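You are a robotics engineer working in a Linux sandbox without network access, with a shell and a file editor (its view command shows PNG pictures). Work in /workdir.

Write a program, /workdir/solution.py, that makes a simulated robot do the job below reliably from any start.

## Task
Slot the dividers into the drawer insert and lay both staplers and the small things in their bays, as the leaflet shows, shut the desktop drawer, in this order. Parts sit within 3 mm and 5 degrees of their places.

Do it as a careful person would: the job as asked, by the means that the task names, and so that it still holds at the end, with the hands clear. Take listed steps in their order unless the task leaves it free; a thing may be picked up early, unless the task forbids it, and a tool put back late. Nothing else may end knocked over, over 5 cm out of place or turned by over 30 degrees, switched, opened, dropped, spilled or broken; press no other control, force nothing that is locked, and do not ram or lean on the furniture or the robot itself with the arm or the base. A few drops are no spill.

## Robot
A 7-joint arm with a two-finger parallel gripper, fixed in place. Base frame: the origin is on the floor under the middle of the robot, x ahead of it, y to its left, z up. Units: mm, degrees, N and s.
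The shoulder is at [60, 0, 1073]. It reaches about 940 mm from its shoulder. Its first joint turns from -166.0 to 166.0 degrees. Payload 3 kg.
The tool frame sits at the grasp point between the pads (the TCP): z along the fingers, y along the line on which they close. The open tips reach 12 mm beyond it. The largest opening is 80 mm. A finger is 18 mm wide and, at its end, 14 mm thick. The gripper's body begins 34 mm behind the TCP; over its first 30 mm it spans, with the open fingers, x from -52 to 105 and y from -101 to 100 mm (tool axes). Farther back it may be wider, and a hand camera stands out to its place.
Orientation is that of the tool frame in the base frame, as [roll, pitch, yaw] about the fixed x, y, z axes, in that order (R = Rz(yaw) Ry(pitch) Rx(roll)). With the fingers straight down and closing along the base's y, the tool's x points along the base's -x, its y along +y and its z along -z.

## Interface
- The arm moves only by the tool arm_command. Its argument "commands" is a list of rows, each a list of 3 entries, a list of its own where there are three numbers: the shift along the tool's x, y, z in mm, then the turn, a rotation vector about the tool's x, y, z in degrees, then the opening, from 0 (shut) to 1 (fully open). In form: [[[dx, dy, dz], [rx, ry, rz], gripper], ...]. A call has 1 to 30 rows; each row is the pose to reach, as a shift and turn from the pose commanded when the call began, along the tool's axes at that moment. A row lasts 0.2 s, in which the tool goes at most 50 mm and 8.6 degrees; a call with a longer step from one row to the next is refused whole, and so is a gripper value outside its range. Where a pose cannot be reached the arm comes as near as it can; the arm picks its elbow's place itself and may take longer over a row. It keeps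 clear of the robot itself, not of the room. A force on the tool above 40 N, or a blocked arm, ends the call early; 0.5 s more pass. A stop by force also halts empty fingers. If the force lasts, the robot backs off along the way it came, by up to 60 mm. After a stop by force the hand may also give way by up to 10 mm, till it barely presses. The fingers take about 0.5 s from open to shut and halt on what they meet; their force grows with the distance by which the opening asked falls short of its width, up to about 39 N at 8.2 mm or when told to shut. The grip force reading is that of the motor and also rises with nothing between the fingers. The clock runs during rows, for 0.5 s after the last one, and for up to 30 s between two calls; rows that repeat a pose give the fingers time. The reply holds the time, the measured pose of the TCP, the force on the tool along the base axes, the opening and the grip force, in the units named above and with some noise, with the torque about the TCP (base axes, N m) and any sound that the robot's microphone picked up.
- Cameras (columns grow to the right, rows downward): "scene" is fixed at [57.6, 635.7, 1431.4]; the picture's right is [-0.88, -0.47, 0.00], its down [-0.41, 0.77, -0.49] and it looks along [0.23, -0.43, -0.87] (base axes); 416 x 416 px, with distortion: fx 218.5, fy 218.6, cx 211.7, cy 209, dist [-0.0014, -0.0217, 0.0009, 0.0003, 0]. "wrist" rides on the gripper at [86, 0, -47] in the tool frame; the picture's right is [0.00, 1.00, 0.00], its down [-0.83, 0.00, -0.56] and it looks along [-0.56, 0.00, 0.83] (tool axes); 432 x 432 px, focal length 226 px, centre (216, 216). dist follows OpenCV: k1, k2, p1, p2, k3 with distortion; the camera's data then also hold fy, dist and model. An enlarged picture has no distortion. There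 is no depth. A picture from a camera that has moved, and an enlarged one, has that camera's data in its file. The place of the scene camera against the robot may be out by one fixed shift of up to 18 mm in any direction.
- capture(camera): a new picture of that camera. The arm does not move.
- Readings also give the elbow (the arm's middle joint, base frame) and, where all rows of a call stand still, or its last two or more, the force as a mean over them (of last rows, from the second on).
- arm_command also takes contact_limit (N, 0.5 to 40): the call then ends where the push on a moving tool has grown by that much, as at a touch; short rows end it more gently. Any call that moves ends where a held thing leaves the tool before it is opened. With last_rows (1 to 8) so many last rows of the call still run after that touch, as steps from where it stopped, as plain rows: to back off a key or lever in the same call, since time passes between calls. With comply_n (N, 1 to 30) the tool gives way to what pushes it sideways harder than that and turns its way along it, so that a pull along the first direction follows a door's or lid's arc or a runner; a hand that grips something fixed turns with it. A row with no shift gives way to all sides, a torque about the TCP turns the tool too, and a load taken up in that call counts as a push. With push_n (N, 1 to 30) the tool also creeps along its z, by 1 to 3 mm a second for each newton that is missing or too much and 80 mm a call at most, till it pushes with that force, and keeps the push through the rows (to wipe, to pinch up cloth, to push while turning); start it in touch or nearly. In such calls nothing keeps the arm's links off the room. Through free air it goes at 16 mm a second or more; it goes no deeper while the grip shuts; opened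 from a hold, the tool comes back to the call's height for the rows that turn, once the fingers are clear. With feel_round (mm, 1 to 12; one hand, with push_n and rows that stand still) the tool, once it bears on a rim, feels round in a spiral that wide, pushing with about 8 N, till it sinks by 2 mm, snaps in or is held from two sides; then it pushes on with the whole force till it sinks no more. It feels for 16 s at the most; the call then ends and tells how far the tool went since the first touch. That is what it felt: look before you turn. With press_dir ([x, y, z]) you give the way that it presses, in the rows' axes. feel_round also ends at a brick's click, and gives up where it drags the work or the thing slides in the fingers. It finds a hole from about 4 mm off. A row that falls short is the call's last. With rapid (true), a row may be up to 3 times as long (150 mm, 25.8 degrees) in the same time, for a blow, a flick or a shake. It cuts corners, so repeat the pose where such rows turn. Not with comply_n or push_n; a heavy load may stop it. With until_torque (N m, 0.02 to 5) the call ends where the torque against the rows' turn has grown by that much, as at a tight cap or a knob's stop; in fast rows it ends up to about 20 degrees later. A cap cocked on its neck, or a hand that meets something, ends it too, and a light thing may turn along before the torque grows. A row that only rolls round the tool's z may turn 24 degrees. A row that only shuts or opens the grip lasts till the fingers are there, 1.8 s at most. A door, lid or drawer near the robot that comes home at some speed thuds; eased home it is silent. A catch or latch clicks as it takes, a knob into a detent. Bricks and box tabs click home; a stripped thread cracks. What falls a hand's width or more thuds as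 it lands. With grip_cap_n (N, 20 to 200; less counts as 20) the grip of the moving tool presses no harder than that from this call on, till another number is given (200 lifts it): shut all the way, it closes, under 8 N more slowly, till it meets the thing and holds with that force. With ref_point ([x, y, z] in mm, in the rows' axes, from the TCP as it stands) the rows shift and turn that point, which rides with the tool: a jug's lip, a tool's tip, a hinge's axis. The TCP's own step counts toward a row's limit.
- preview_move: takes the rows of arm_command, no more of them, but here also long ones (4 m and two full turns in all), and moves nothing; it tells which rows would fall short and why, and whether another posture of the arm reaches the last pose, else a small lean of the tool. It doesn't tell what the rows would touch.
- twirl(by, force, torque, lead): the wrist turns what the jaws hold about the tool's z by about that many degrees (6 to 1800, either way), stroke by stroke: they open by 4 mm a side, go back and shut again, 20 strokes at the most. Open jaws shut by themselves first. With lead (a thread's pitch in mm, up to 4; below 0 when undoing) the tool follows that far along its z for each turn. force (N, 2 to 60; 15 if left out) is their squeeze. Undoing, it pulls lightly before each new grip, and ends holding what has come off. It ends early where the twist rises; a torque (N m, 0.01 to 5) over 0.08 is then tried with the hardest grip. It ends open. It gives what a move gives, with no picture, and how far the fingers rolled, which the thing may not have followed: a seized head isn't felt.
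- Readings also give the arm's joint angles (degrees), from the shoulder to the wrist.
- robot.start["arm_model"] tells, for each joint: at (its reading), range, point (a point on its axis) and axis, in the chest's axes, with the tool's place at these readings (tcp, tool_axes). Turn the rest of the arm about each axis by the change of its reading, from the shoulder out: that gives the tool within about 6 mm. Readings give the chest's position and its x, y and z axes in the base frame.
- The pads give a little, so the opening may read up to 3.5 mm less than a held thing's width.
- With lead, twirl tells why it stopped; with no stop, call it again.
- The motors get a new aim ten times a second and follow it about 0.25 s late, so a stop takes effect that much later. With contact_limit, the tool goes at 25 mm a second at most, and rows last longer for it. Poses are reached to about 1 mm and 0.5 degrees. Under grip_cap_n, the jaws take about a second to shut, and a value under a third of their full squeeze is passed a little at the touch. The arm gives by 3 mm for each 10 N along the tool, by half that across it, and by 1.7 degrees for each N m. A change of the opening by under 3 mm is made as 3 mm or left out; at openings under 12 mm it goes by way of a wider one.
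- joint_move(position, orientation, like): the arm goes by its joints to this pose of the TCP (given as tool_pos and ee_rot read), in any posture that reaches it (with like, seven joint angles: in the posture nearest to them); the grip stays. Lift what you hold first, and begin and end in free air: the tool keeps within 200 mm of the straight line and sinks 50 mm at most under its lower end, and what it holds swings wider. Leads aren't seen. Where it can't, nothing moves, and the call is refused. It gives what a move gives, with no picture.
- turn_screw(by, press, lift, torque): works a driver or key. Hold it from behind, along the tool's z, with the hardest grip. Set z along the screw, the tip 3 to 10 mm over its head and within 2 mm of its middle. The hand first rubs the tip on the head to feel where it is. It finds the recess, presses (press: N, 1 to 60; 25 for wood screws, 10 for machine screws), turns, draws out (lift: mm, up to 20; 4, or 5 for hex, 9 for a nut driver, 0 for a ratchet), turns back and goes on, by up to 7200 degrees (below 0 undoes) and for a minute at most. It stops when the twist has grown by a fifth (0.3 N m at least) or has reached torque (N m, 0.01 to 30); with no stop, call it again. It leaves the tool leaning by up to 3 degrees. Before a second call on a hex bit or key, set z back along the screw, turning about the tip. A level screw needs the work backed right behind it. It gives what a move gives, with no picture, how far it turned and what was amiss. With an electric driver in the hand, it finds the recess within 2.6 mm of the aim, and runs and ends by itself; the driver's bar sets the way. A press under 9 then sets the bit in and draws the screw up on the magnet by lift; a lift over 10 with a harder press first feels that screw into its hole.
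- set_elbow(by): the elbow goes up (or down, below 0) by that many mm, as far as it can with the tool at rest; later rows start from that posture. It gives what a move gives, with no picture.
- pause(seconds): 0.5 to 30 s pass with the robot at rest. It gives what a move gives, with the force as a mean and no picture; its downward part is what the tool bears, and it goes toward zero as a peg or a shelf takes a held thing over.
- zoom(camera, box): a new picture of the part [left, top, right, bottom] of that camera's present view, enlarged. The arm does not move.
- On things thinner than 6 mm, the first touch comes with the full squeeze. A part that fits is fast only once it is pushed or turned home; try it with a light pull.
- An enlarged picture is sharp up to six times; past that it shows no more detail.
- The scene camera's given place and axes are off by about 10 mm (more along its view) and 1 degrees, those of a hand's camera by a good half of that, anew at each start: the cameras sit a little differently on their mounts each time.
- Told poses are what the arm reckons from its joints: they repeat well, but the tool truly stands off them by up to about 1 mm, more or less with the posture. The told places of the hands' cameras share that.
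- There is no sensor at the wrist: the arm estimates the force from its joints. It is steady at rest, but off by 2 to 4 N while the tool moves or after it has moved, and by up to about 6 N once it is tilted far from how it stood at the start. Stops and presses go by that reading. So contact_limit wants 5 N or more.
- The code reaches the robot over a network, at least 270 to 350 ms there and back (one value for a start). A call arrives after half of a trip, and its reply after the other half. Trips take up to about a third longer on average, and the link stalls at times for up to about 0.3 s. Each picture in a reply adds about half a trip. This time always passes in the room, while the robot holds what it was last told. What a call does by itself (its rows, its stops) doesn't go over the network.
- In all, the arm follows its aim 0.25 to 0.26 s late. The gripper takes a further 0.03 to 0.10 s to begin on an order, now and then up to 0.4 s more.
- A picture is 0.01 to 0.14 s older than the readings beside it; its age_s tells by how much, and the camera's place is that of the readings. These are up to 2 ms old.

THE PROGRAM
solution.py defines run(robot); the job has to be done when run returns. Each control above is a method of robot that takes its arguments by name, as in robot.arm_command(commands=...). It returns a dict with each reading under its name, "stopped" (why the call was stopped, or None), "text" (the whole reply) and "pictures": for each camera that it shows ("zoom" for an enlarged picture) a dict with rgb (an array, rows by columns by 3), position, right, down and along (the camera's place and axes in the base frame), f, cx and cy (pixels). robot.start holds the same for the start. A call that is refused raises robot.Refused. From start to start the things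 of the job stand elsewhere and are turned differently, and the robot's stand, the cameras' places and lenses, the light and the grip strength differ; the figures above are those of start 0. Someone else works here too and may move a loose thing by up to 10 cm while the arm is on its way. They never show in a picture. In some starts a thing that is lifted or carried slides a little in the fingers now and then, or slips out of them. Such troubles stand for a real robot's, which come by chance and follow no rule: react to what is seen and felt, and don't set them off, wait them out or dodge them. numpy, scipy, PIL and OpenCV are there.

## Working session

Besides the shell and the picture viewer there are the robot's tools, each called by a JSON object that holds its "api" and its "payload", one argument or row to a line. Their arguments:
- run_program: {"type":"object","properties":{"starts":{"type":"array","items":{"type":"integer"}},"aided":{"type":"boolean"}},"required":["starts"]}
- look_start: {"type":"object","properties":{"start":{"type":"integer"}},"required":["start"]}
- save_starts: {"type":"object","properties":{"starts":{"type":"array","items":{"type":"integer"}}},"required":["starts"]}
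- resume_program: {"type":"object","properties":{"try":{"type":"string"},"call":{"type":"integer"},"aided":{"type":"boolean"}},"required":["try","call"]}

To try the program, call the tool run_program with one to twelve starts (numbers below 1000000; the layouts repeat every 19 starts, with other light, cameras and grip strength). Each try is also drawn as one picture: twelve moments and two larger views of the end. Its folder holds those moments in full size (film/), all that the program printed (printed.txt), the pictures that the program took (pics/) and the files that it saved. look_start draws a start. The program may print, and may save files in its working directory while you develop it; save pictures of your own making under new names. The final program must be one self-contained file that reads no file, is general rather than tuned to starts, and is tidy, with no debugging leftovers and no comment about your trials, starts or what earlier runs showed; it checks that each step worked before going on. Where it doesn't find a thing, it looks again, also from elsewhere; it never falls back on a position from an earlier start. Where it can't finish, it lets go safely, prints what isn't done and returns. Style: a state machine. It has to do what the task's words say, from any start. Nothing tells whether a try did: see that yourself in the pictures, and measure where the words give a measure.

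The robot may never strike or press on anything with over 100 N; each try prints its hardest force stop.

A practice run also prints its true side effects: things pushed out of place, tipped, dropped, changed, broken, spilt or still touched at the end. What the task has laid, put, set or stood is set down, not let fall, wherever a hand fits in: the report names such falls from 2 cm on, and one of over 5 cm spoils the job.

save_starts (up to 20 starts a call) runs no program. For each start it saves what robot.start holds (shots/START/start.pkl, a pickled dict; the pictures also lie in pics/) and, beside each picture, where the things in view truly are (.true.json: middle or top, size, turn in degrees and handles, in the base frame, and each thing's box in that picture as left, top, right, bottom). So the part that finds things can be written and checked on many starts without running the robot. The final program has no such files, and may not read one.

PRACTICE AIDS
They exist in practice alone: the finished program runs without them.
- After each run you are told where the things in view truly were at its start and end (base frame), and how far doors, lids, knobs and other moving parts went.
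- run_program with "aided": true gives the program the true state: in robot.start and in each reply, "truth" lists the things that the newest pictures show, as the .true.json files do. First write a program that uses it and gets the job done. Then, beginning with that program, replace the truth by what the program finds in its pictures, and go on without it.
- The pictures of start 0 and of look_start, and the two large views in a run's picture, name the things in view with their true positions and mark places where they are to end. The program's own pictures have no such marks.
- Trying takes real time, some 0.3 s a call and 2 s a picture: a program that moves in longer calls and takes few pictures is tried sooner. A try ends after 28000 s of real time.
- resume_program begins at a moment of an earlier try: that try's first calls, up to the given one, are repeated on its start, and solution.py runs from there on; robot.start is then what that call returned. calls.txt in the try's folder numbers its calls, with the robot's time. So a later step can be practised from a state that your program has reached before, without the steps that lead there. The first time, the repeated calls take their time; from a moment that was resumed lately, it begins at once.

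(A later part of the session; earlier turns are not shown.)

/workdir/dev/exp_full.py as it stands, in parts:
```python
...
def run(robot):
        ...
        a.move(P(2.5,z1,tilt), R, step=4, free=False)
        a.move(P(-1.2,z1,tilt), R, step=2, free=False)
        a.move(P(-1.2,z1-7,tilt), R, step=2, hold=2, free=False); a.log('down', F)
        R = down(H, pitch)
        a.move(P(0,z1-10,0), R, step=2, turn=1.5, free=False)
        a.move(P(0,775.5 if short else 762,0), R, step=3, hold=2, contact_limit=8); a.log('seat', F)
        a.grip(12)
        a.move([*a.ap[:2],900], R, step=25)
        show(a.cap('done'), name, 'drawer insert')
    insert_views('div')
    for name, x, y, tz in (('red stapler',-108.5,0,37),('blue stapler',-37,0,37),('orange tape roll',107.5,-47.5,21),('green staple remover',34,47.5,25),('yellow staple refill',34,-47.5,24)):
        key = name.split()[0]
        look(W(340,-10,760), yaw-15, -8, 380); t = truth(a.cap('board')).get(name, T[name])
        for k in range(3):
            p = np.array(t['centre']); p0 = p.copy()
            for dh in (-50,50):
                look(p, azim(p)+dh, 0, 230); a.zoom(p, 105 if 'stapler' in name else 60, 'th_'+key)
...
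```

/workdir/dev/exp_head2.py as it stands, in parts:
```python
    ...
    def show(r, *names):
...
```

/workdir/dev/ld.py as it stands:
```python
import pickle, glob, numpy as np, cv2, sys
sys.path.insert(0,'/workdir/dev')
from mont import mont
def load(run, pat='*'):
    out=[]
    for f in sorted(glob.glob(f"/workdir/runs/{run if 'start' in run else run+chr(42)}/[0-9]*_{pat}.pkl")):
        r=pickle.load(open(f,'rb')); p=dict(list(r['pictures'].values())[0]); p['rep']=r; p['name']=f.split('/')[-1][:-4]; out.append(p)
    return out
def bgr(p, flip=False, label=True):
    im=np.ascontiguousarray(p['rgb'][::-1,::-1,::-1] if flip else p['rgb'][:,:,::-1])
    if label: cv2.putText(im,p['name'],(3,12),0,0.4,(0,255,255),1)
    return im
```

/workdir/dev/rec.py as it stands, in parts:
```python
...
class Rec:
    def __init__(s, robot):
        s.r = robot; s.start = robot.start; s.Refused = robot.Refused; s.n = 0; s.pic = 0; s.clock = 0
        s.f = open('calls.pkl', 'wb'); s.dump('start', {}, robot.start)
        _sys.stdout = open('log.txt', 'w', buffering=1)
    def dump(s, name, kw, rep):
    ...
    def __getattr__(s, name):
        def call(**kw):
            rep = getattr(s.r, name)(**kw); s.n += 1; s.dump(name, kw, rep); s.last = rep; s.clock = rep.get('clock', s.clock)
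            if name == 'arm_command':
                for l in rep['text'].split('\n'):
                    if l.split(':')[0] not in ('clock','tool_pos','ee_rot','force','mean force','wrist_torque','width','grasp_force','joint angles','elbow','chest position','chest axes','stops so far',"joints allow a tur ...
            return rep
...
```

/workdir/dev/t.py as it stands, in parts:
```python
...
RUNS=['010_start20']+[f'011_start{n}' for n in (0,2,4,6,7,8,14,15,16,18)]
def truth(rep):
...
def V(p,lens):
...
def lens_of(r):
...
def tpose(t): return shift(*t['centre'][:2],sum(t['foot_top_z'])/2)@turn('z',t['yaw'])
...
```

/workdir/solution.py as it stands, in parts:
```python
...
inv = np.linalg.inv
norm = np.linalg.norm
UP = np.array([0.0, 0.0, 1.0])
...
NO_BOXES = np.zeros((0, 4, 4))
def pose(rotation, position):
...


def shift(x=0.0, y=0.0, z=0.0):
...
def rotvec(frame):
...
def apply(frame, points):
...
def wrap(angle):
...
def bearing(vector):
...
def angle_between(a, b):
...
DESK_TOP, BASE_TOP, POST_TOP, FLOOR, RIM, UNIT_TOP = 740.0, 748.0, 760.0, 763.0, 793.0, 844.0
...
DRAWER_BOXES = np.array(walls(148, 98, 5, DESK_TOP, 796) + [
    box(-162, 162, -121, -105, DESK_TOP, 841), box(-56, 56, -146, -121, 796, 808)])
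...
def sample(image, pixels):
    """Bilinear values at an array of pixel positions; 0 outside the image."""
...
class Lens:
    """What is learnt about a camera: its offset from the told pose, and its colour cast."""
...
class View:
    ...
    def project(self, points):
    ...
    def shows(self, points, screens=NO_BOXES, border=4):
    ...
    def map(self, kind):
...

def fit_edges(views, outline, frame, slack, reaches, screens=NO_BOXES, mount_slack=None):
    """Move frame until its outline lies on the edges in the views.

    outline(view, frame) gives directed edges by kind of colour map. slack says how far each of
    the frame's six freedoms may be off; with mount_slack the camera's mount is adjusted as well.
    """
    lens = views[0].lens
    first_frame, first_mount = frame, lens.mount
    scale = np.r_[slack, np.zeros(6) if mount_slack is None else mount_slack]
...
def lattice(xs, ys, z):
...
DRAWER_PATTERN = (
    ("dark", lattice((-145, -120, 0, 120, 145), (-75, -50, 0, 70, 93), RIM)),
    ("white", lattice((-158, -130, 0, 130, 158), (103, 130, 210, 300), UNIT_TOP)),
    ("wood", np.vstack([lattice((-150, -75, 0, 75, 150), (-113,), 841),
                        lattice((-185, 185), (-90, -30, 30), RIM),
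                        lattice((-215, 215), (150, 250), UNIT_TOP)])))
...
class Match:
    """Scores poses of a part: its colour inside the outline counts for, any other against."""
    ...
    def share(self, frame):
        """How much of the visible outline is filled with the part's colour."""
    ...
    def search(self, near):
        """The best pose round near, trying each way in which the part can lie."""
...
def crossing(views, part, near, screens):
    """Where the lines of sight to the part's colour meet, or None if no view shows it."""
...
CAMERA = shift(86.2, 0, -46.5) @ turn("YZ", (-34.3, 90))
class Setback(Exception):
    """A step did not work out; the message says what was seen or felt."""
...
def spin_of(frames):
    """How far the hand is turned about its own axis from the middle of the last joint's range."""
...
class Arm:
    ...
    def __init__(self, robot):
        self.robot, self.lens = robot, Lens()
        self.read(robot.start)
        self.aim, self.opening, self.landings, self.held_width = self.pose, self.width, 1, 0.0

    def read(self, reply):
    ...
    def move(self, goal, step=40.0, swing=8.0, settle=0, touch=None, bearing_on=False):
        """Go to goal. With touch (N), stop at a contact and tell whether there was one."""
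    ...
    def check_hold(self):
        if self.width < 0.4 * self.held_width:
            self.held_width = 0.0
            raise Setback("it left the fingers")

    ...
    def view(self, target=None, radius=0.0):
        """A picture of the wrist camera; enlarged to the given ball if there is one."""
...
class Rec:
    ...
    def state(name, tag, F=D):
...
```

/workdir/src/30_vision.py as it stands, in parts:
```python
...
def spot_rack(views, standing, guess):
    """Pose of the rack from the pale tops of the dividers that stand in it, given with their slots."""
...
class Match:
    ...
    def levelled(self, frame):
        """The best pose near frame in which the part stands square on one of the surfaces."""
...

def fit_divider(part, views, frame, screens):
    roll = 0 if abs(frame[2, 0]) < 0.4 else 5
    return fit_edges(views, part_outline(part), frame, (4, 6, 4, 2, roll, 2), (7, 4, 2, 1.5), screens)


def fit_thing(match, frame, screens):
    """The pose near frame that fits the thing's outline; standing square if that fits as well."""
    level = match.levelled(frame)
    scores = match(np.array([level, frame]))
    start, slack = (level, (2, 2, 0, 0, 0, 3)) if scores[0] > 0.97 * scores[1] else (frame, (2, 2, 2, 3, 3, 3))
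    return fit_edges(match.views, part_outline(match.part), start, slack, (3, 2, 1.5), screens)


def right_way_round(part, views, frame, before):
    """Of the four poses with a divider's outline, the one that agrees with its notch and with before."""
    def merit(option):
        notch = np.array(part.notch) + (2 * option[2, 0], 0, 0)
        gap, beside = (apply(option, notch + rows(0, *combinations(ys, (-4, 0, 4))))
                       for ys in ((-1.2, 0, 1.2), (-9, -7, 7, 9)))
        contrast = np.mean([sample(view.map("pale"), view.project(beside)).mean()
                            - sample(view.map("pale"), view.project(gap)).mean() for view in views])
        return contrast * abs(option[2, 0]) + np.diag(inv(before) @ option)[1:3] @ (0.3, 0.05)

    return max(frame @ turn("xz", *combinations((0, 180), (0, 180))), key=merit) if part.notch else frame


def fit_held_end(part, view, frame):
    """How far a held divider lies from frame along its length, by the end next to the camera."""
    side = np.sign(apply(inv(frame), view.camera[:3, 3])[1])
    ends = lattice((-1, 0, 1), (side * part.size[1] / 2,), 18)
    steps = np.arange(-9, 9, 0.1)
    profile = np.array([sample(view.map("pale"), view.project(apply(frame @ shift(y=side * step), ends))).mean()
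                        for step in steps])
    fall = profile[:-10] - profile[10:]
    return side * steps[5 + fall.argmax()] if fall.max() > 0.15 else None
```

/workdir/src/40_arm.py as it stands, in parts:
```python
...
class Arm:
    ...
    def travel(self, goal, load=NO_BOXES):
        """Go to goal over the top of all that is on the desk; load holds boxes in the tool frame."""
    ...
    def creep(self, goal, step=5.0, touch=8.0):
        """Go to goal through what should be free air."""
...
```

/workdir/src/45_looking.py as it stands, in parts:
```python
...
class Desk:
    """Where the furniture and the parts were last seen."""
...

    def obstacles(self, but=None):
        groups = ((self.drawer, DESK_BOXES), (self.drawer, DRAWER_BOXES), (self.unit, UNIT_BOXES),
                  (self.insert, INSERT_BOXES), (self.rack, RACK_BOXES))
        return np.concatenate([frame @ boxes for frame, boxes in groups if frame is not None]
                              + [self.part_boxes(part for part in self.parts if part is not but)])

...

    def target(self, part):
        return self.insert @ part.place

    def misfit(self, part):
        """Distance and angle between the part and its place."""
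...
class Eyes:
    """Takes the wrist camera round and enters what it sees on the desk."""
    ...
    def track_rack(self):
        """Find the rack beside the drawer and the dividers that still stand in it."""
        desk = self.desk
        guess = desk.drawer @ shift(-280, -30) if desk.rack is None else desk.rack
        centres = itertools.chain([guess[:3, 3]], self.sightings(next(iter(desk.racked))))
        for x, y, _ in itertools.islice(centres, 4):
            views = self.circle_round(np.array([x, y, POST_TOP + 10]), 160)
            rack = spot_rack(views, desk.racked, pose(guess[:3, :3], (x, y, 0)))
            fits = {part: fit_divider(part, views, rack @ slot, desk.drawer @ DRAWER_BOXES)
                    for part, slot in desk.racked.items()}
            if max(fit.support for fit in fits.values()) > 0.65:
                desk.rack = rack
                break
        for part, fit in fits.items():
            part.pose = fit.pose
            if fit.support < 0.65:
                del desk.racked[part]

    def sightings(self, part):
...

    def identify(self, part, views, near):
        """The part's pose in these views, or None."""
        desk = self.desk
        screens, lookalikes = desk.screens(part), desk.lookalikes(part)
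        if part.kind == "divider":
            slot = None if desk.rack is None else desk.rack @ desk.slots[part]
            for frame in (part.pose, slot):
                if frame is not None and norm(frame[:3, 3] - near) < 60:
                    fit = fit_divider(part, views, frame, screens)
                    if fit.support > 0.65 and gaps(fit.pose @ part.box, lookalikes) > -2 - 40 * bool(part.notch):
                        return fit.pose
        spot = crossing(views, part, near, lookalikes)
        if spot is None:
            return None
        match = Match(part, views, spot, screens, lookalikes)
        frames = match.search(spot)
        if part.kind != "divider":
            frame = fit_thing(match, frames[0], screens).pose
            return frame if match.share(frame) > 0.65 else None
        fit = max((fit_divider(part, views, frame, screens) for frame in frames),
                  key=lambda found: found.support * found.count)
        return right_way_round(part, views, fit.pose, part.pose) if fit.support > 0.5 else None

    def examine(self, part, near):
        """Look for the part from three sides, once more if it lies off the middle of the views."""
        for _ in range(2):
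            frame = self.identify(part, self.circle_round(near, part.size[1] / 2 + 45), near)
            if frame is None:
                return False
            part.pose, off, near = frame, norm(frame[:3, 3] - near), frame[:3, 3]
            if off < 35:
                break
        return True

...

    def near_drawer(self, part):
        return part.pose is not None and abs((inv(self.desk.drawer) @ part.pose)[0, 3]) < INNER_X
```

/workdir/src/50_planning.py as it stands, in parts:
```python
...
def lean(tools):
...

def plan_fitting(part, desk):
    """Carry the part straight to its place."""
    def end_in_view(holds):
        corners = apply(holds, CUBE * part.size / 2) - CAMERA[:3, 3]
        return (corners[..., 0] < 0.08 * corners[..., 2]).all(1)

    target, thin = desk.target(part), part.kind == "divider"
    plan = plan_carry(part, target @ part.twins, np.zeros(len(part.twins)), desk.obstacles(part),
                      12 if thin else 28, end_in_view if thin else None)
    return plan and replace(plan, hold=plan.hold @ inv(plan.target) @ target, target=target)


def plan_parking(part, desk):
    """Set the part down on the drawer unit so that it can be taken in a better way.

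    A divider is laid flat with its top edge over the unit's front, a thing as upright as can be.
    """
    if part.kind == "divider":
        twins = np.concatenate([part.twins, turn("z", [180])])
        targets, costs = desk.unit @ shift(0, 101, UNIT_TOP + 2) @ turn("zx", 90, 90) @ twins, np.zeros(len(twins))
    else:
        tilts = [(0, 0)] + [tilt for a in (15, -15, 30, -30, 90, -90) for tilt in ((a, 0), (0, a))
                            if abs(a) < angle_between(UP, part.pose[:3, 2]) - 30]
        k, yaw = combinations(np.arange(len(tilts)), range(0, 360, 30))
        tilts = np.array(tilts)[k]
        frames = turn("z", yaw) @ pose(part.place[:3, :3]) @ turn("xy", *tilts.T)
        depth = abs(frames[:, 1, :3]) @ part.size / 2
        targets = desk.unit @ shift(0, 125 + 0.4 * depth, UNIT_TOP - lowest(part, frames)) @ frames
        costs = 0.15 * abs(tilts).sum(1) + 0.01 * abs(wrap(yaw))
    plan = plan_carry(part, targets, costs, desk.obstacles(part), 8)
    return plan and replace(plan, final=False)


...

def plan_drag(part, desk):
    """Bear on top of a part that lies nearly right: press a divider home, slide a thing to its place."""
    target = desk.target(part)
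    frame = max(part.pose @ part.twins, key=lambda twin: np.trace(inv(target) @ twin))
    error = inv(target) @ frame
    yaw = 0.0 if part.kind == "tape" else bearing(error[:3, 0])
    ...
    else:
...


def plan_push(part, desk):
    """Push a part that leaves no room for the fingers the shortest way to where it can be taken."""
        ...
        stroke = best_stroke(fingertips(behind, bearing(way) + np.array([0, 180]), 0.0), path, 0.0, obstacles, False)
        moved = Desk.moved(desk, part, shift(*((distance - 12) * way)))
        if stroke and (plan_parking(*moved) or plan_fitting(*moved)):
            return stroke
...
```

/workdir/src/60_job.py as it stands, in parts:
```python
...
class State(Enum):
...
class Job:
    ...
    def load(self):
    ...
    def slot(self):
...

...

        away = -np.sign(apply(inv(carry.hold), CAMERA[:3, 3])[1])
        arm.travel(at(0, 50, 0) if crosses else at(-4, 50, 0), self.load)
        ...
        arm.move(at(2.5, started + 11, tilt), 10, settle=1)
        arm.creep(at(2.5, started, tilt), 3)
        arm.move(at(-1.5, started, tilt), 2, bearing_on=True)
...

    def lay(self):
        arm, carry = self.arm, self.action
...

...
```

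```bash
cd /workdir && python3 - <<'E'
def sub(p,*pairs):
    s=open(p).read()
    for a,b in pairs:
        assert s.count(a)==1,(p,a,s.count(a)); s=s.replace(a,b)
    open(p,'w').write(s)
open('dev/ed.py','w').write('''def sub(p,*pairs):
    import glob; p=glob.glob('/workdir/src/'+p+'*')[0] if '/' not in p else p
    s=open(p).read()
    for a,b in pairs:
        if isinstance(a,tuple):
            assert s.count(a[0])==1,(p,a,s.count(a[0])); i=s.index(a[0]); j=s.index(a[1],i+1) if a[1] else len(s); s=s[:i]+b+s[j:]
        else:
            assert s.count(a)==1,(p,a,s.count(a)); s=s.replace(a,b)
    open(p,'w').write(s)
''')
exec(open('dev/ed.py').read())
sub('45',("def obstacles(self, but=None):","def obstacles(self, but):"),("if part is not but)","if part.name != but.name)"),
("""        for part, fit in fits.items():
            part.pose = fit.pose
            if fit.support < 0.65:
                del""","""        for part, fit in fits.items():
            if fit.support > 0.65:
                part.pose = fit.pose
            else:
                del"""),
(("    def identify(","    def examine("),'''    def confirm(self, part, views, frame):
        """The part's pose if the views show it close to frame, else None."""
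        desk = self.desk
        screens = desk.screens(part)
        if part.kind == "divider":
            fit = fit_divider(part, views, frame, screens)
            return fit.pose if fit.support > 0.65 and not desk.taken(part, fit.pose) else None
        match = Match(part, views, frame[:3, 3], screens, desk.lookalikes(part))
        frame = fit_thing(match, frame, screens).pose
        return frame if match.share(frame) > 0.65 else None

    def identify(self, part, views, near):
        """The part's pose in these views, however it lies, or None."""
        desk = self.desk
        screens, lookalikes = desk.screens(part), desk.lookalikes(part)
        if part.kind == "divider":
            for frame in (part.pose, None if desk.rack is None else desk.rack @ desk.slots[part]):
                if frame is not None and norm(frame[:3, 3] - near) < 60:
                    frame = self.confirm(part, views, frame)
                    if frame is not None:
                        return frame
        spot = crossing(views, part, near, lookalikes)
        if spot is None:
            return None
        frames = Match(part, views, spot, screens, lookalikes).search(spot)
        if part.kind != "divider":
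            return self.confirm(part, views, frames[0])
        fits = [fit_divider(part, views, frame, screens) for frame in frames]
        fit = max(fits, key=lambda found: found.support * found.count * (not desk.taken(part, found.pose)))
        return right_way_round(part, views, fit.pose) if fit.support > 0.5 else None

'''),
("    def target(self",'''    def taken(self, part, frame):
        """Whether another divider is known to stand at frame."""
        errors = [inv(other.pose) @ frame for other in self.slots if other is not part and other.pose is not None]
        return any(norm(error[[0, 2], 3]) < 3 and abs(error[1, 1]) > 0.99 for error in errors)

    def target(self'''),
("    def near_drawer(self",'''    def still_there(self, part):
        """Whether the thing between the fingers lies as it was last seen."""
        match = Match(part, [self.arm.view()], part.pose[:3, 3], self.desk.screens(part), NO_BOXES)
        return match.share(part.pose) > 0.45

    def near_drawer(self'''))
sub('30',("def right_way_round(part, views, frame, before):","def right_way_round(part, views, frame):"),
('''agrees with its notch and with before."""
''','''agrees with its notch and its last pose."""
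    before = frame if part.pose is None else part.pose

'''),
("    return side * steps[5 + fall.argmax()] if fall.max() > 0.15 else None","    first = (fall > 0.5 * fall.max()).argmax()\n    return side * steps[5 + first + fall[first:first + 12].argmax()] if fall.max() > 0.15 else None"))
sub('40',("self.held_width = 0.0\n            raise","self.held_width, self.lost = 0.0, True\n            raise"),
("        self.aim, self.opening, self.landings, self.held_width = self.pose, self.width, 1, 0.0\n","        self.aim, self.opening, self.landings = self.pose, self.width, 1\n        self.held_width, self.lost = 0.0, False\n"))
sub('50',("""        moved = Desk.moved(desk, part, shift(*((distance - 12) * way)))
        if stroke and (plan_parking(*moved) or plan_fitting(*moved)):""","""        moved = replace(part, pose=shift(*(distance - 12) * way) @ part.pose)
        if stroke and (plan_parking(moved, desk) or plan_fitting(moved, desk)):"""))
sub('60',(("        away = -np.sign","        arm.creep(at(2.5, started, tilt), 3)"),'''        self.sight_end(at(0, CRUISE - FLOOR, 0))
        arm.travel(at(2.5 if crosses else -4.5, started + 14, tilt), self.load)
        arm.move(at(2.5, started + 10, tilt), 10, settle=1)
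'''),
("    def lay(self):",'''    def sight_end(self, tool):
        """Correct the hold by where the divider's near end shows against the insert's dark floor."""
        arm, part, carry = self.arm, self.part, self.action
        camera = apply(inv(carry.hold), CAMERA[:3, 3])
        corner = np.array([0, np.sign(camera[1]) * part.size[1] / 2, 18])
        eye, end = apply(tool @ carry.hold, [camera, corner])
        behind = eye + (end - eye) * (RIM - 10 - eye[2]) / (end[2] - eye[2])
        arm.travel(shift(*apply(self.desk.insert, (34, -45, RIM - 10)) - behind) @ tool, self.load)
        slid = fit_held_end(arm.view(apply(arm.pose @ carry.hold, corner), 16), arm.pose @ carry.hold, corner)
        if slid is None:
            raise Setback("the divider's end does not show where it should")
        carry.hold = carry.hold @ shift(y=slid)

    def lay(self):'''))
sub('30',(("def fit_held_end(","    fall = profile[:-10]"),'''def fit_held_end(view, frame, corner):
    """How far a held divider lies from frame along its length, by where its top ends at corner."""
    side, steps = np.sign(corner[1]), np.arange(-9, 9, 0.1)
    points = apply(frame, corner + lattice((-1, 0, 1), side * steps, 0))
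    profile = sample(view.map("pale"), view.project(points)).reshape(3, -1).mean(0)
'''))
E
cat > dev/mk.sh <<'E'
#!/bin/sh
cd /workdir; cat src/[1-9]*.py dev/rec.py dev/job.py > solution.py; for n in "$@"; do cat dev/$n.py >> solution.py; done; python3 -m py_compile solution.py
E
cat > dev/job.py <<'E'
def _fmt(job, T):
    E = inv(job.desk.drawer) @ T
    return f"{E[:3,3]} yaw {wrap(bearing(E[:3,1])-90):.1f} tilt {angle_between(UP,E[:3,2]):.1f}"
def _true(job, name):
    for rep in job.robot.pics[::-1][:3]:
        if 'truth' not in rep: return ''
        key = name.replace('first ','').replace('second ','')
        c = [t for t in truth(rep).values() if t['name'] == key]
        if c:
            part = [p for p in job.desk.parts if p.name == name]
            t = min(c, key=lambda t: norm(t['centre']-part[0].pose[:3,3])) if part and part[0].pose is not None else c[0]
            return f"| TRUE {apply(inv(job.desk.drawer), t['centre'])} yaw {wrap(t['yaw']-bearing(job.desk.drawer[:3,0])):.1f} tilt {t.get('tilt')} {t.get('foot_top_z')}"
    return '| not in view'
def _wrapfn(name, show):
    f = globals()[name]
    def g(*a, **k):
        t = _time.process_time(); r = f(*a, **k); s = show(r, *a)
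        if s: print(f'      {name} {s} ({_time.process_time()-t:.1f}s)')
        return r
    globals()[name] = g
class DevJob(Job):
    def step(self, state):
        print(f'[{self.robot.n} t{self.robot.clock:.0f} cpu{_time.process_time():.0f}] {state.name} {self.part.name if self.part else ""}')
        self.hook(state)
        new = super().step(state)
        a = self.arm
        if self.desk.drawer is None: return new
        if state in (State.SURVEY, State.CHECK): print('   insert', _fmt(self, self.desk.insert), _true(self, 'drawer insert'))
        if state is State.SURVEY: print('   mount', a.lens.mount[:3,3], rotvec(a.lens.mount), 'gains', a.lens.gains*100, 'unit', _fmt(self, self.desk.unit))
        if state is State.FIND and self.part.pose is not None: print('   seen', _fmt(self, self.part.pose), _true(self, self.part.name), 'misfit', np.round(self.desk.misfit(self.part),1))
        if state is State.REVIEW: print('   misfits', [np.round(self.desk.misfit(p),1).tolist() for p in self.desk.parts])
        if state is State.PLAN and isinstance(self.action, Carry):
            c = self.action; print('   carry final', c.final, 'tcp in part', inv(c.hold)[:3,3], 'depth', c.depth, 'open %.1f' % c.opening, 'w', c.width, 'lean %.0f -> %.0f' % (lean(c.grip), lean(c.release)), 'spin %.0f -> %.0f' % (spin_of(c.grip), spin_of(c.release)), 'drop', c.drop)
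        if state is State.PLAN and isinstance(self.action, Stroke):
            c = self.action; print('   stroke', c.on_top, _fmt(self, c.start), '->', _fmt(self, c.change @ c.start))
        if state in (State.TAKE, State.SQUARE, State.SLOT): print('   hold', inv(self.action.hold)[:3,3], 'w', a.width, 'F', a.force)
        if state in (State.SURVEY, State.FIND, State.CHECK, State.RECOVER):
            d = self.desk
            _pk.dump(dict(n=self.robot.n, state=state.name, mount=a.lens.mount, gains=a.lens.gains, drawer=d.drawer, unit=d.unit, insert=d.insert, rack=d.rack, parts=[(p.pose, p.placed, p in d.racked, p.rounds) for p in d.parts]), self.log); self.log.flush()
        return new
    def let_go(self, opening):
        print('   let go at', (inv(self.desk.insert) @ self.arm.pose @ self.action.hold)[:3,3], 'F', self.arm.force, 'w', self.arm.width)
        return super().let_go(opening)
    def hook(self, state): pass
def run(robot):
    _wrapfn('fit_divider', lambda r, p, *a: f'{p.name} support {r.support:.2f} n {r.count}')
    _wrapfn('fit_thing', lambda r, m, f, *a: f'{m.part.name} support {r.support:.2f} share {m.share(r.pose):.2f} free tilt {angle_between(UP,f[:3,2]):.0f} level ratio {m(m.levelled(f)[None])[0]/m(f[None])[0]:.3f}')
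    _wrapfn('fit_edges', lambda r, v, o, *a: f'insert support {r.support:.2f} n {r.count}' if 'insert' in o.__qualname__ else '')
    _wrapfn('fit_held_end', lambda r, *a: f'{r}')
    for n in ('plan_fitting','plan_parking','plan_drag','plan_push'): _wrapfn(n, lambda r, *a: 'ok' if r else 'none')
    job = DevJob(Rec(robot)); job.log = open('desk.pkl', 'wb')
    try: job.run()
    except Exception:
        import traceback; traceback.print_exc(file=_sys.stdout); raise
E
python3 - <<'E'
exec(open('/workdir/dev/ed.py').read())
sub('/workdir/dev/rec.py',("s.pic = 0;","s.pics = [];"),("s.last = rep; s.clock","s.last = rep; s.pics = (s.pics + [rep]*bool(rep.get('pictures')))[-4:]; s.clock"))
E
cat >> dev/t.py <<'E'
def desk_of(r):
    lens,T=lens_of(r); v=V(load(r,'survey')[0],lens); P=apply(T,DRAWER_PATTERN[1][1]); P=P[v.shows(P)]
    lens.gains=220/np.array([np.median(sample(v.rgb[...,i],v.project(P))) for i in range(3)])
    d=Desk(); d.drawer=d.unit=d.insert=T; return lens,d
def fmt(d,T):
    if T is None: return 'None'
    E=inv(d.drawer)@T; return f"{E[:3,3].round(1)} yaw {wrap(bearing(E[:3,1])-90):.1f} tilt {angle_between(UP,E[:3,2]):.1f}"
def tfmt(d,t): return f"| TRUE {apply(inv(d.drawer), t['centre']).round(1)} yaw {wrap(t['yaw']-bearing(d.drawer[:3,0])):.1f} tilt {t.get('tilt')}"
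def cfmt(c):
    if c is None: return 'None'
    return f"tcp {inv(c.hold)[:3,3].round(1)} depth {c.depth} open {c.opening:.1f} w {c.width} lean {lean(c.grip):.0f}->{lean(c.release):.0f} spin {spin_of(c.grip):.0f}->{spin_of(c.release):.0f} drop {c.drop}"
def state_at(run,n):
    f=open(f'/workdir/runs/{run}/desk.pkl','rb'); S=None
    while True:
        try: s=pickle.load(f)
        except Exception: break
        if s['n']<=n or S is None: S=s
    d=Desk(); d.drawer,d.unit,d.insert,d.rack=S['drawer'],S['unit'],S['insert'],S['rack']
    for p,(T,pl,rk,ro) in zip(d.parts,S['parts']):
        p.pose,p.placed,p.rounds=T,pl,ro
        if not rk: d.racked.pop(p,None)
    return Lens(S['mount'],S['gains']),d
E
cat > tmp/a.py <<'E'
exec(open('/workdir/dev/t.py').read())
for r in RUNS[:int(sys.argv[1])]:
    lens,d=desk_of(r); e=Eyes(None,d); P=load(r,'rackz'); views=[V(p,lens) for p in P]; T=truth(P[0]['rep'])
    t=time.time(); d.rack=spot_rack(views,d.racked,d.drawer@shift(-280,-30)); print(r,'rack',fmt(d,d.rack),f'{time.time()-t:.1f}s')
    for p,s in d.slots.items():
        f=fit_divider(p,views,d.rack@s,d.drawer@DRAWER_BOXES); p.pose=f.pose; print('  ',p.name,f'{f.support:.2f}',(inv(d.rack@s)@f.pose)[:3,3],rotvec(inv(d.rack)@f.pose))
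    T=truth(load(r,'board')[0]['rep'])
    for p in d.parts[4:]: p.pose=tpose(T[p.name]) if p.name in T else None
    for p in d.parts:
        if p.pose is None: continue
        t=time.time(); c=plan_fitting(p,d); print('  ',p.name,cfmt(c),f'{time.time()-t:.1f}s'); p.pose=d.target(p)
E
python3 tmp/a.py 6
```

```text
010_start20 rack [-276.5  -66.3    0. ] yaw 3.7 tilt 0.0 0.6s
   first plain divider 1.00 [0.01 0.5  0.37] [-0.08  0.    0.02]
   second plain divider 1.00 [-0.2   0.53  0.23] [-0.11  0.    0.02]
   notched divider 0.98 [-0.33  0.54  0.36] [-0.13  0.   -0.  ]
   short divider 1.00 [-0.17  0.49  0.56] [-0.11 -0.    0.02]
   first plain divider tcp [ 0.  -4.2 10.1] depth 20.0 open 20.0 w 4.0 lean 10->10 spin 100->-60 drop 0 0.1s
   second plain divider tcp [ 0.  -4.2 10.1] depth 20.0 open 20.0 w 4.0 lean 10->10 spin 105->-54 drop 0 0.1s
   notched divider tcp [ 0.  -4.2 10.1] depth 20.0 open 20.0 w 4.0 lean 10->10 spin 108->-47 drop 0 0.1s
   short divider tcp [-0.  0. 20.] depth 10.0 open 20.0 w 4.0 lean 0->0 spin 102->44 drop 12 3.0s
   red stapler tcp [-0.  -1.  11.4] depth 25.0 open 50.0 w 34.0 lean 5->5 spin -30->-64 drop 0 0.1s
   blue stapler tcp [-0.  -1.  11.4] depth 25.0 open 50.0 w 34.0 lean 5->5 spin -22->-57 drop 0 0.1s
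   orange tape roll tcp [ 2.2  2.2 11.6] depth 10.0 open 64.0 w 48.0 lean 15->15 spin -4->92 drop 24 9.7s
   green staple remover tcp [ 0.  -1.8 10.5] depth 10.0 open 44.0 w 28.0 lean 10->10 spin -15->-49 drop 0 0.0s
   yellow staple refill tcp [ 0.   0.  12.7] depth 10.0 open 52.0 w 36.0 lean 0->0 spin -61->129 drop 6 0.5s
011_start0 rack [-273.1  -48.    -0. ] yaw -14.1 tilt 0.0 0.6s
   first plain divider 1.00 [-0.01  0.46  0.5 ] [ 0.13  0.   -0.06]
   second plain divider 1.00 [-0.11  0.36  0.42] [ 0.12  0.   -0.08]
   notched divider 0.99 [-0.21  0.32  0.62] [ 0.13  0.   -0.07]
   short divider 1.00 [-0.08  0.41  0.75] [ 0.14  0.   -0.07]
   first plain divider tcp [-0.  -4.2 10.1] depth 20.0 open 20.0 w 4.0 lean 10->10 spin -93->-59 drop 0 0.1s
   second plain divider tcp [-0.  -3.2 10.3] depth 20.0 open 20.0 w 4.0 lean 15->15 spin -90->-53 drop 0 0.1s
   notched divider tcp [  0.  -41.2  10.3] depth 20.0 open 20.0 w 4.0 lean 15->15 spin 95->-47 drop 0 0.2s
   short divider tcp [-0. -0. 20.] depth 10.0 open 20.0 w 4.0 lean 0->0 spin -91->-136 drop 12 2.6s
   red stapler tcp [-0.  -1.  11.4] depth 25.0 open 50.0 w 34.0 lean 5->5 spin -30->-62 drop 0 0.0s
   blue stapler tcp [ 0.  -1.  11.4] depth 25.0 open 50.0 w 34.0 lean 5->5 spin 154->-56 drop 0 0.0s
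   orange tape roll tcp [3.6 3.6 8.8] depth 13.0 open 64.0 w 48.0 lean 30->30 spin 100->-87 drop 21 16.4s
   green staple remover tcp [-0.  -1.8 10.5] depth 10.0 open 44.0 w 28.0 lean 10->10 spin 73->-49 drop 0 0.0s
   yellow staple refill tcp [ 0.   0.  12.7] depth 10.0 open 52.0 w 36.0 lean 0->0 spin -83->130 drop 6 0.4s
011_start2 rack [-279.8  -51.1   -0. ] yaw -0.4 tilt 0.0 0.6s
   first plain divider 1.00 [-0.1   0.55  0.13] [ 0.01  0.   -0.01]
   second plain divider 1.00 [-0.18  0.75 -0.14] [-0.    0.   -0.01]
   notched divider 0.98 [-0.2   0.64  0.01] [-0.02 -0.   -0.  ]
   short divider 1.00 [-0.22  0.7   0.27] [ 0.07  0.   -0.01]
   first plain divider tcp [-0.  -4.2 10.1] depth 20.0 open 20.0 w 4.0 lean 10->10 spin -72->-46 drop 0 0.1s
   second plain divider tcp [-0.  -4.2 10.1] depth 20.0 open 20.0 w 4.0 lean 10->10 spin 115->-39 drop 0 0.1s
   notched divider tcp [-0.  -4.2 10.1] depth 20.0 open 20.0 w 4.0 lean 10->10 spin 118->-32 drop 0 0.1s
   short divider tcp [-0. -0. 20.] depth 10.0 open 20.0 w 4.0 lean 0->0 spin 111->58 drop 12 3.3s
   red stapler tcp [-0.  -1.  11.4] depth 25.0 open 50.0 w 34.0 lean 5->5 spin -17->-50 drop 0 0.1s
   blue stapler tcp [-0.  -1.  11.4] depth 25.0 open 50.0 w 34.0 lean 5->5 spin -12->-43 drop 0 0.1s
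   orange tape roll tcp [ 3.8  3.8 11.5] depth 10.0 open 64.0 w 48.0 lean 25->25 spin 33->108 drop 21 2.6s
   green staple remover tcp [-0.  -1.8 10.5] depth 10.0 open 44.0 w 28.0 lean 10->10 spin 115->-36 drop 0 0.0s
   yellow staple refill tcp [ 0.   0.  12.7] depth 10.0 open 52.0 w 36.0 lean 0->0 spin -70->145 drop 6 0.4s
011_start4 rack [-272.4   28.1    0. ] yaw 4.9 tilt 0.0 0.7s
   first plain divider 1.00 [-0.15  0.81  0.04] [-0.08 -0.   -0.06]
   second plain divider 1.00 [-0.26  0.59 -0.23] [-0.12  0.   -0.06]
   notched divider 0.99 [-0.27  0.49 -0.02] [-0.17 -0.   -0.09]
   short divider 1.00 [-0.27  0.48  0.16] [-0.1   0.   -0.08]
   first plain divider tcp [-0.  -4.2 10.1] depth 20.0 open 20.0 w 4.0 lean 10->10 spin 109->-59 drop 0 0.1s
   second plain divider tcp [ 0.  -4.2 10.1] depth 20.0 open 20.0 w 4.0 lean 10->10 spin 114->-53 drop 0 0.1s
   notched divider tcp [ 0.  -4.2 10.1] depth 20.0 open 20.0 w 4.0 lean 10->10 spin 116->-46 drop 0 0.1s
   short divider tcp [-0. -0. 20.] depth 10.0 open 20.0 w 4.0 lean 0->0 spin -69->-136 drop 12 2.0s
   red stapler tcp [ 0.  -1.  11.4] depth 25.0 open 50.0 w 34.0 lean 5->5 spin -30->-62 drop 0 0.1s
   blue stapler tcp [ 0.  -1.  11.4] depth 25.0 open 50.0 w 34.0 lean 5->5 spin -24->-56 drop 0 0.0s
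   orange tape roll tcp [3.6 3.6 8.8] depth 13.0 open 64.0 w 48.0 lean 30->30 spin -106->-87 drop 21 11.9s
   green staple remover tcp [ 0.  -3.3 12.2] depth 8.0 open 44.0 w 28.0 lean 15->15 spin -13->131 drop 0 0.1s
   yellow staple refill tcp [-0.  -0.  12.7] depth 10.0 open 52.0 w 36.0 lean 0->0 spin 100->130 drop 6 0.2s
011_start6 rack [-272.   -8.    0.] yaw -5.1 tilt 0.0 0.6s
   first plain divider 1.00 [-0.11  0.7  -0.01] [ 0.01 -0.   -0.07]
   second plain divider 1.00 [-0.21  0.66 -0.1 ] [-0.01  0.   -0.1 ]
   notched divider 0.99 [-0.28  0.48  0.13] [ 0.08 -0.   -0.08]
   short divider 1.00 [-0.21  0.71  0.23] [ 0.09  0.   -0.14]
   first plain divider tcp [ 0.  -4.2 10.1] depth 20.0 open 20.0 w 4.0 lean 10->10 spin -71->-45 drop 0 0.1s
   second plain divider tcp [ 0.  -4.2 10.1] depth 20.0 open 20.0 w 4.0 lean 10->10 spin 115->-39 drop 0 0.1s
   notched divider tcp [-0.  -4.2 10.1] depth 20.0 open 20.0 w 4.0 lean 10->10 spin -63->-32 drop 0 0.1s
   short divider tcp [ 0.  0. 20.] depth 10.0 open 20.0 w 4.0 lean 0->0 spin 112->58 drop 12 2.6s
   red stapler tcp [-0.  -1.  11.4] depth 25.0 open 50.0 w 34.0 lean 5->5 spin -19->-48 drop 0 0.1s
   blue stapler tcp [-0.  -1.  11.4] depth 25.0 open 50.0 w 34.0 lean 5->5 spin -14->-42 drop 0 0.0s
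   orange tape roll tcp [3.6 3.6 8.8] depth 13.0 open 64.0 w 48.0 lean 30->30 spin 91->-73 drop 21 2.1s
   green staple remover tcp [ 0.  -1.8 10.5] depth 10.0 open 44.0 w 28.0 lean 10->10 spin -64->-36 drop 0 0.0s
   yellow staple refill tcp [-0.  -0.  12.7] depth 10.0 open 52.0 w 36.0 lean 0->0 spin -44->145 drop 6 0.4s
011_start7 rack [-267.4  -67.9   -0. ] yaw -1.0 tilt 0.0 0.6s
   first plain divider 1.00 [-0.12  0.38  0.05] [-0.12  0.    0.03]
   second plain divider 1.00 [-0.22  0.51  0.09] [-0.11  0.    0.02]
   notched divider 0.98 [-0.31  0.4   0.39] [-0.1   0.    0.02]
   short divider 1.00 [-0.25  0.5   0.34] [-0.06  0.    0.04]
   first plain divider tcp [-0.  -4.2 10.1] depth 20.0 open 20.0 w 4.0 lean 10->10 spin 105->-46 drop 0 0.1s
   second plain divider tcp [-0.  -4.2 10.1] depth 20.0 open 20.0 w 4.0 lean 10->10 spin -69->-38 drop 0 0.1s
   notched divider tcp [-0.  -4.2 10.1] depth 20.0 open 20.0 w 4.0 lean 10->10 spin -65->-30 drop 0 0.1s
   short divider tcp [ 0.  0. 20.] depth 10.0 open 20.0 w 4.0 lean 0->0 spin 108->60 drop 12 3.4s
   red stapler tcp [ 0.  -1.  11.4] depth 25.0 open 50.0 w 34.0 lean 5->5 spin -13->-50 drop 0 0.1s
   blue stapler tcp [ 0.  -1.  11.4] depth 25.0 open 50.0 w 34.0 lean 5->5 spin 77->-42 drop 0 0.1s
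   orange tape roll tcp [3.6 3.6 8.8] depth 13.0 open 64.0 w 48.0 lean 30->30 spin 44->-69 drop 21 12.7s
   green staple remover tcp [-0.  -1.8 10.5] depth 10.0 open 44.0 w 28.0 lean 10->10 spin -19->-34 drop 0 0.0s
   yellow staple refill tcp [ 0.   0.  12.7] depth 10.0 open 52.0 w 36.0 lean 0->0 spin -99->147 drop 6 0.4s
```

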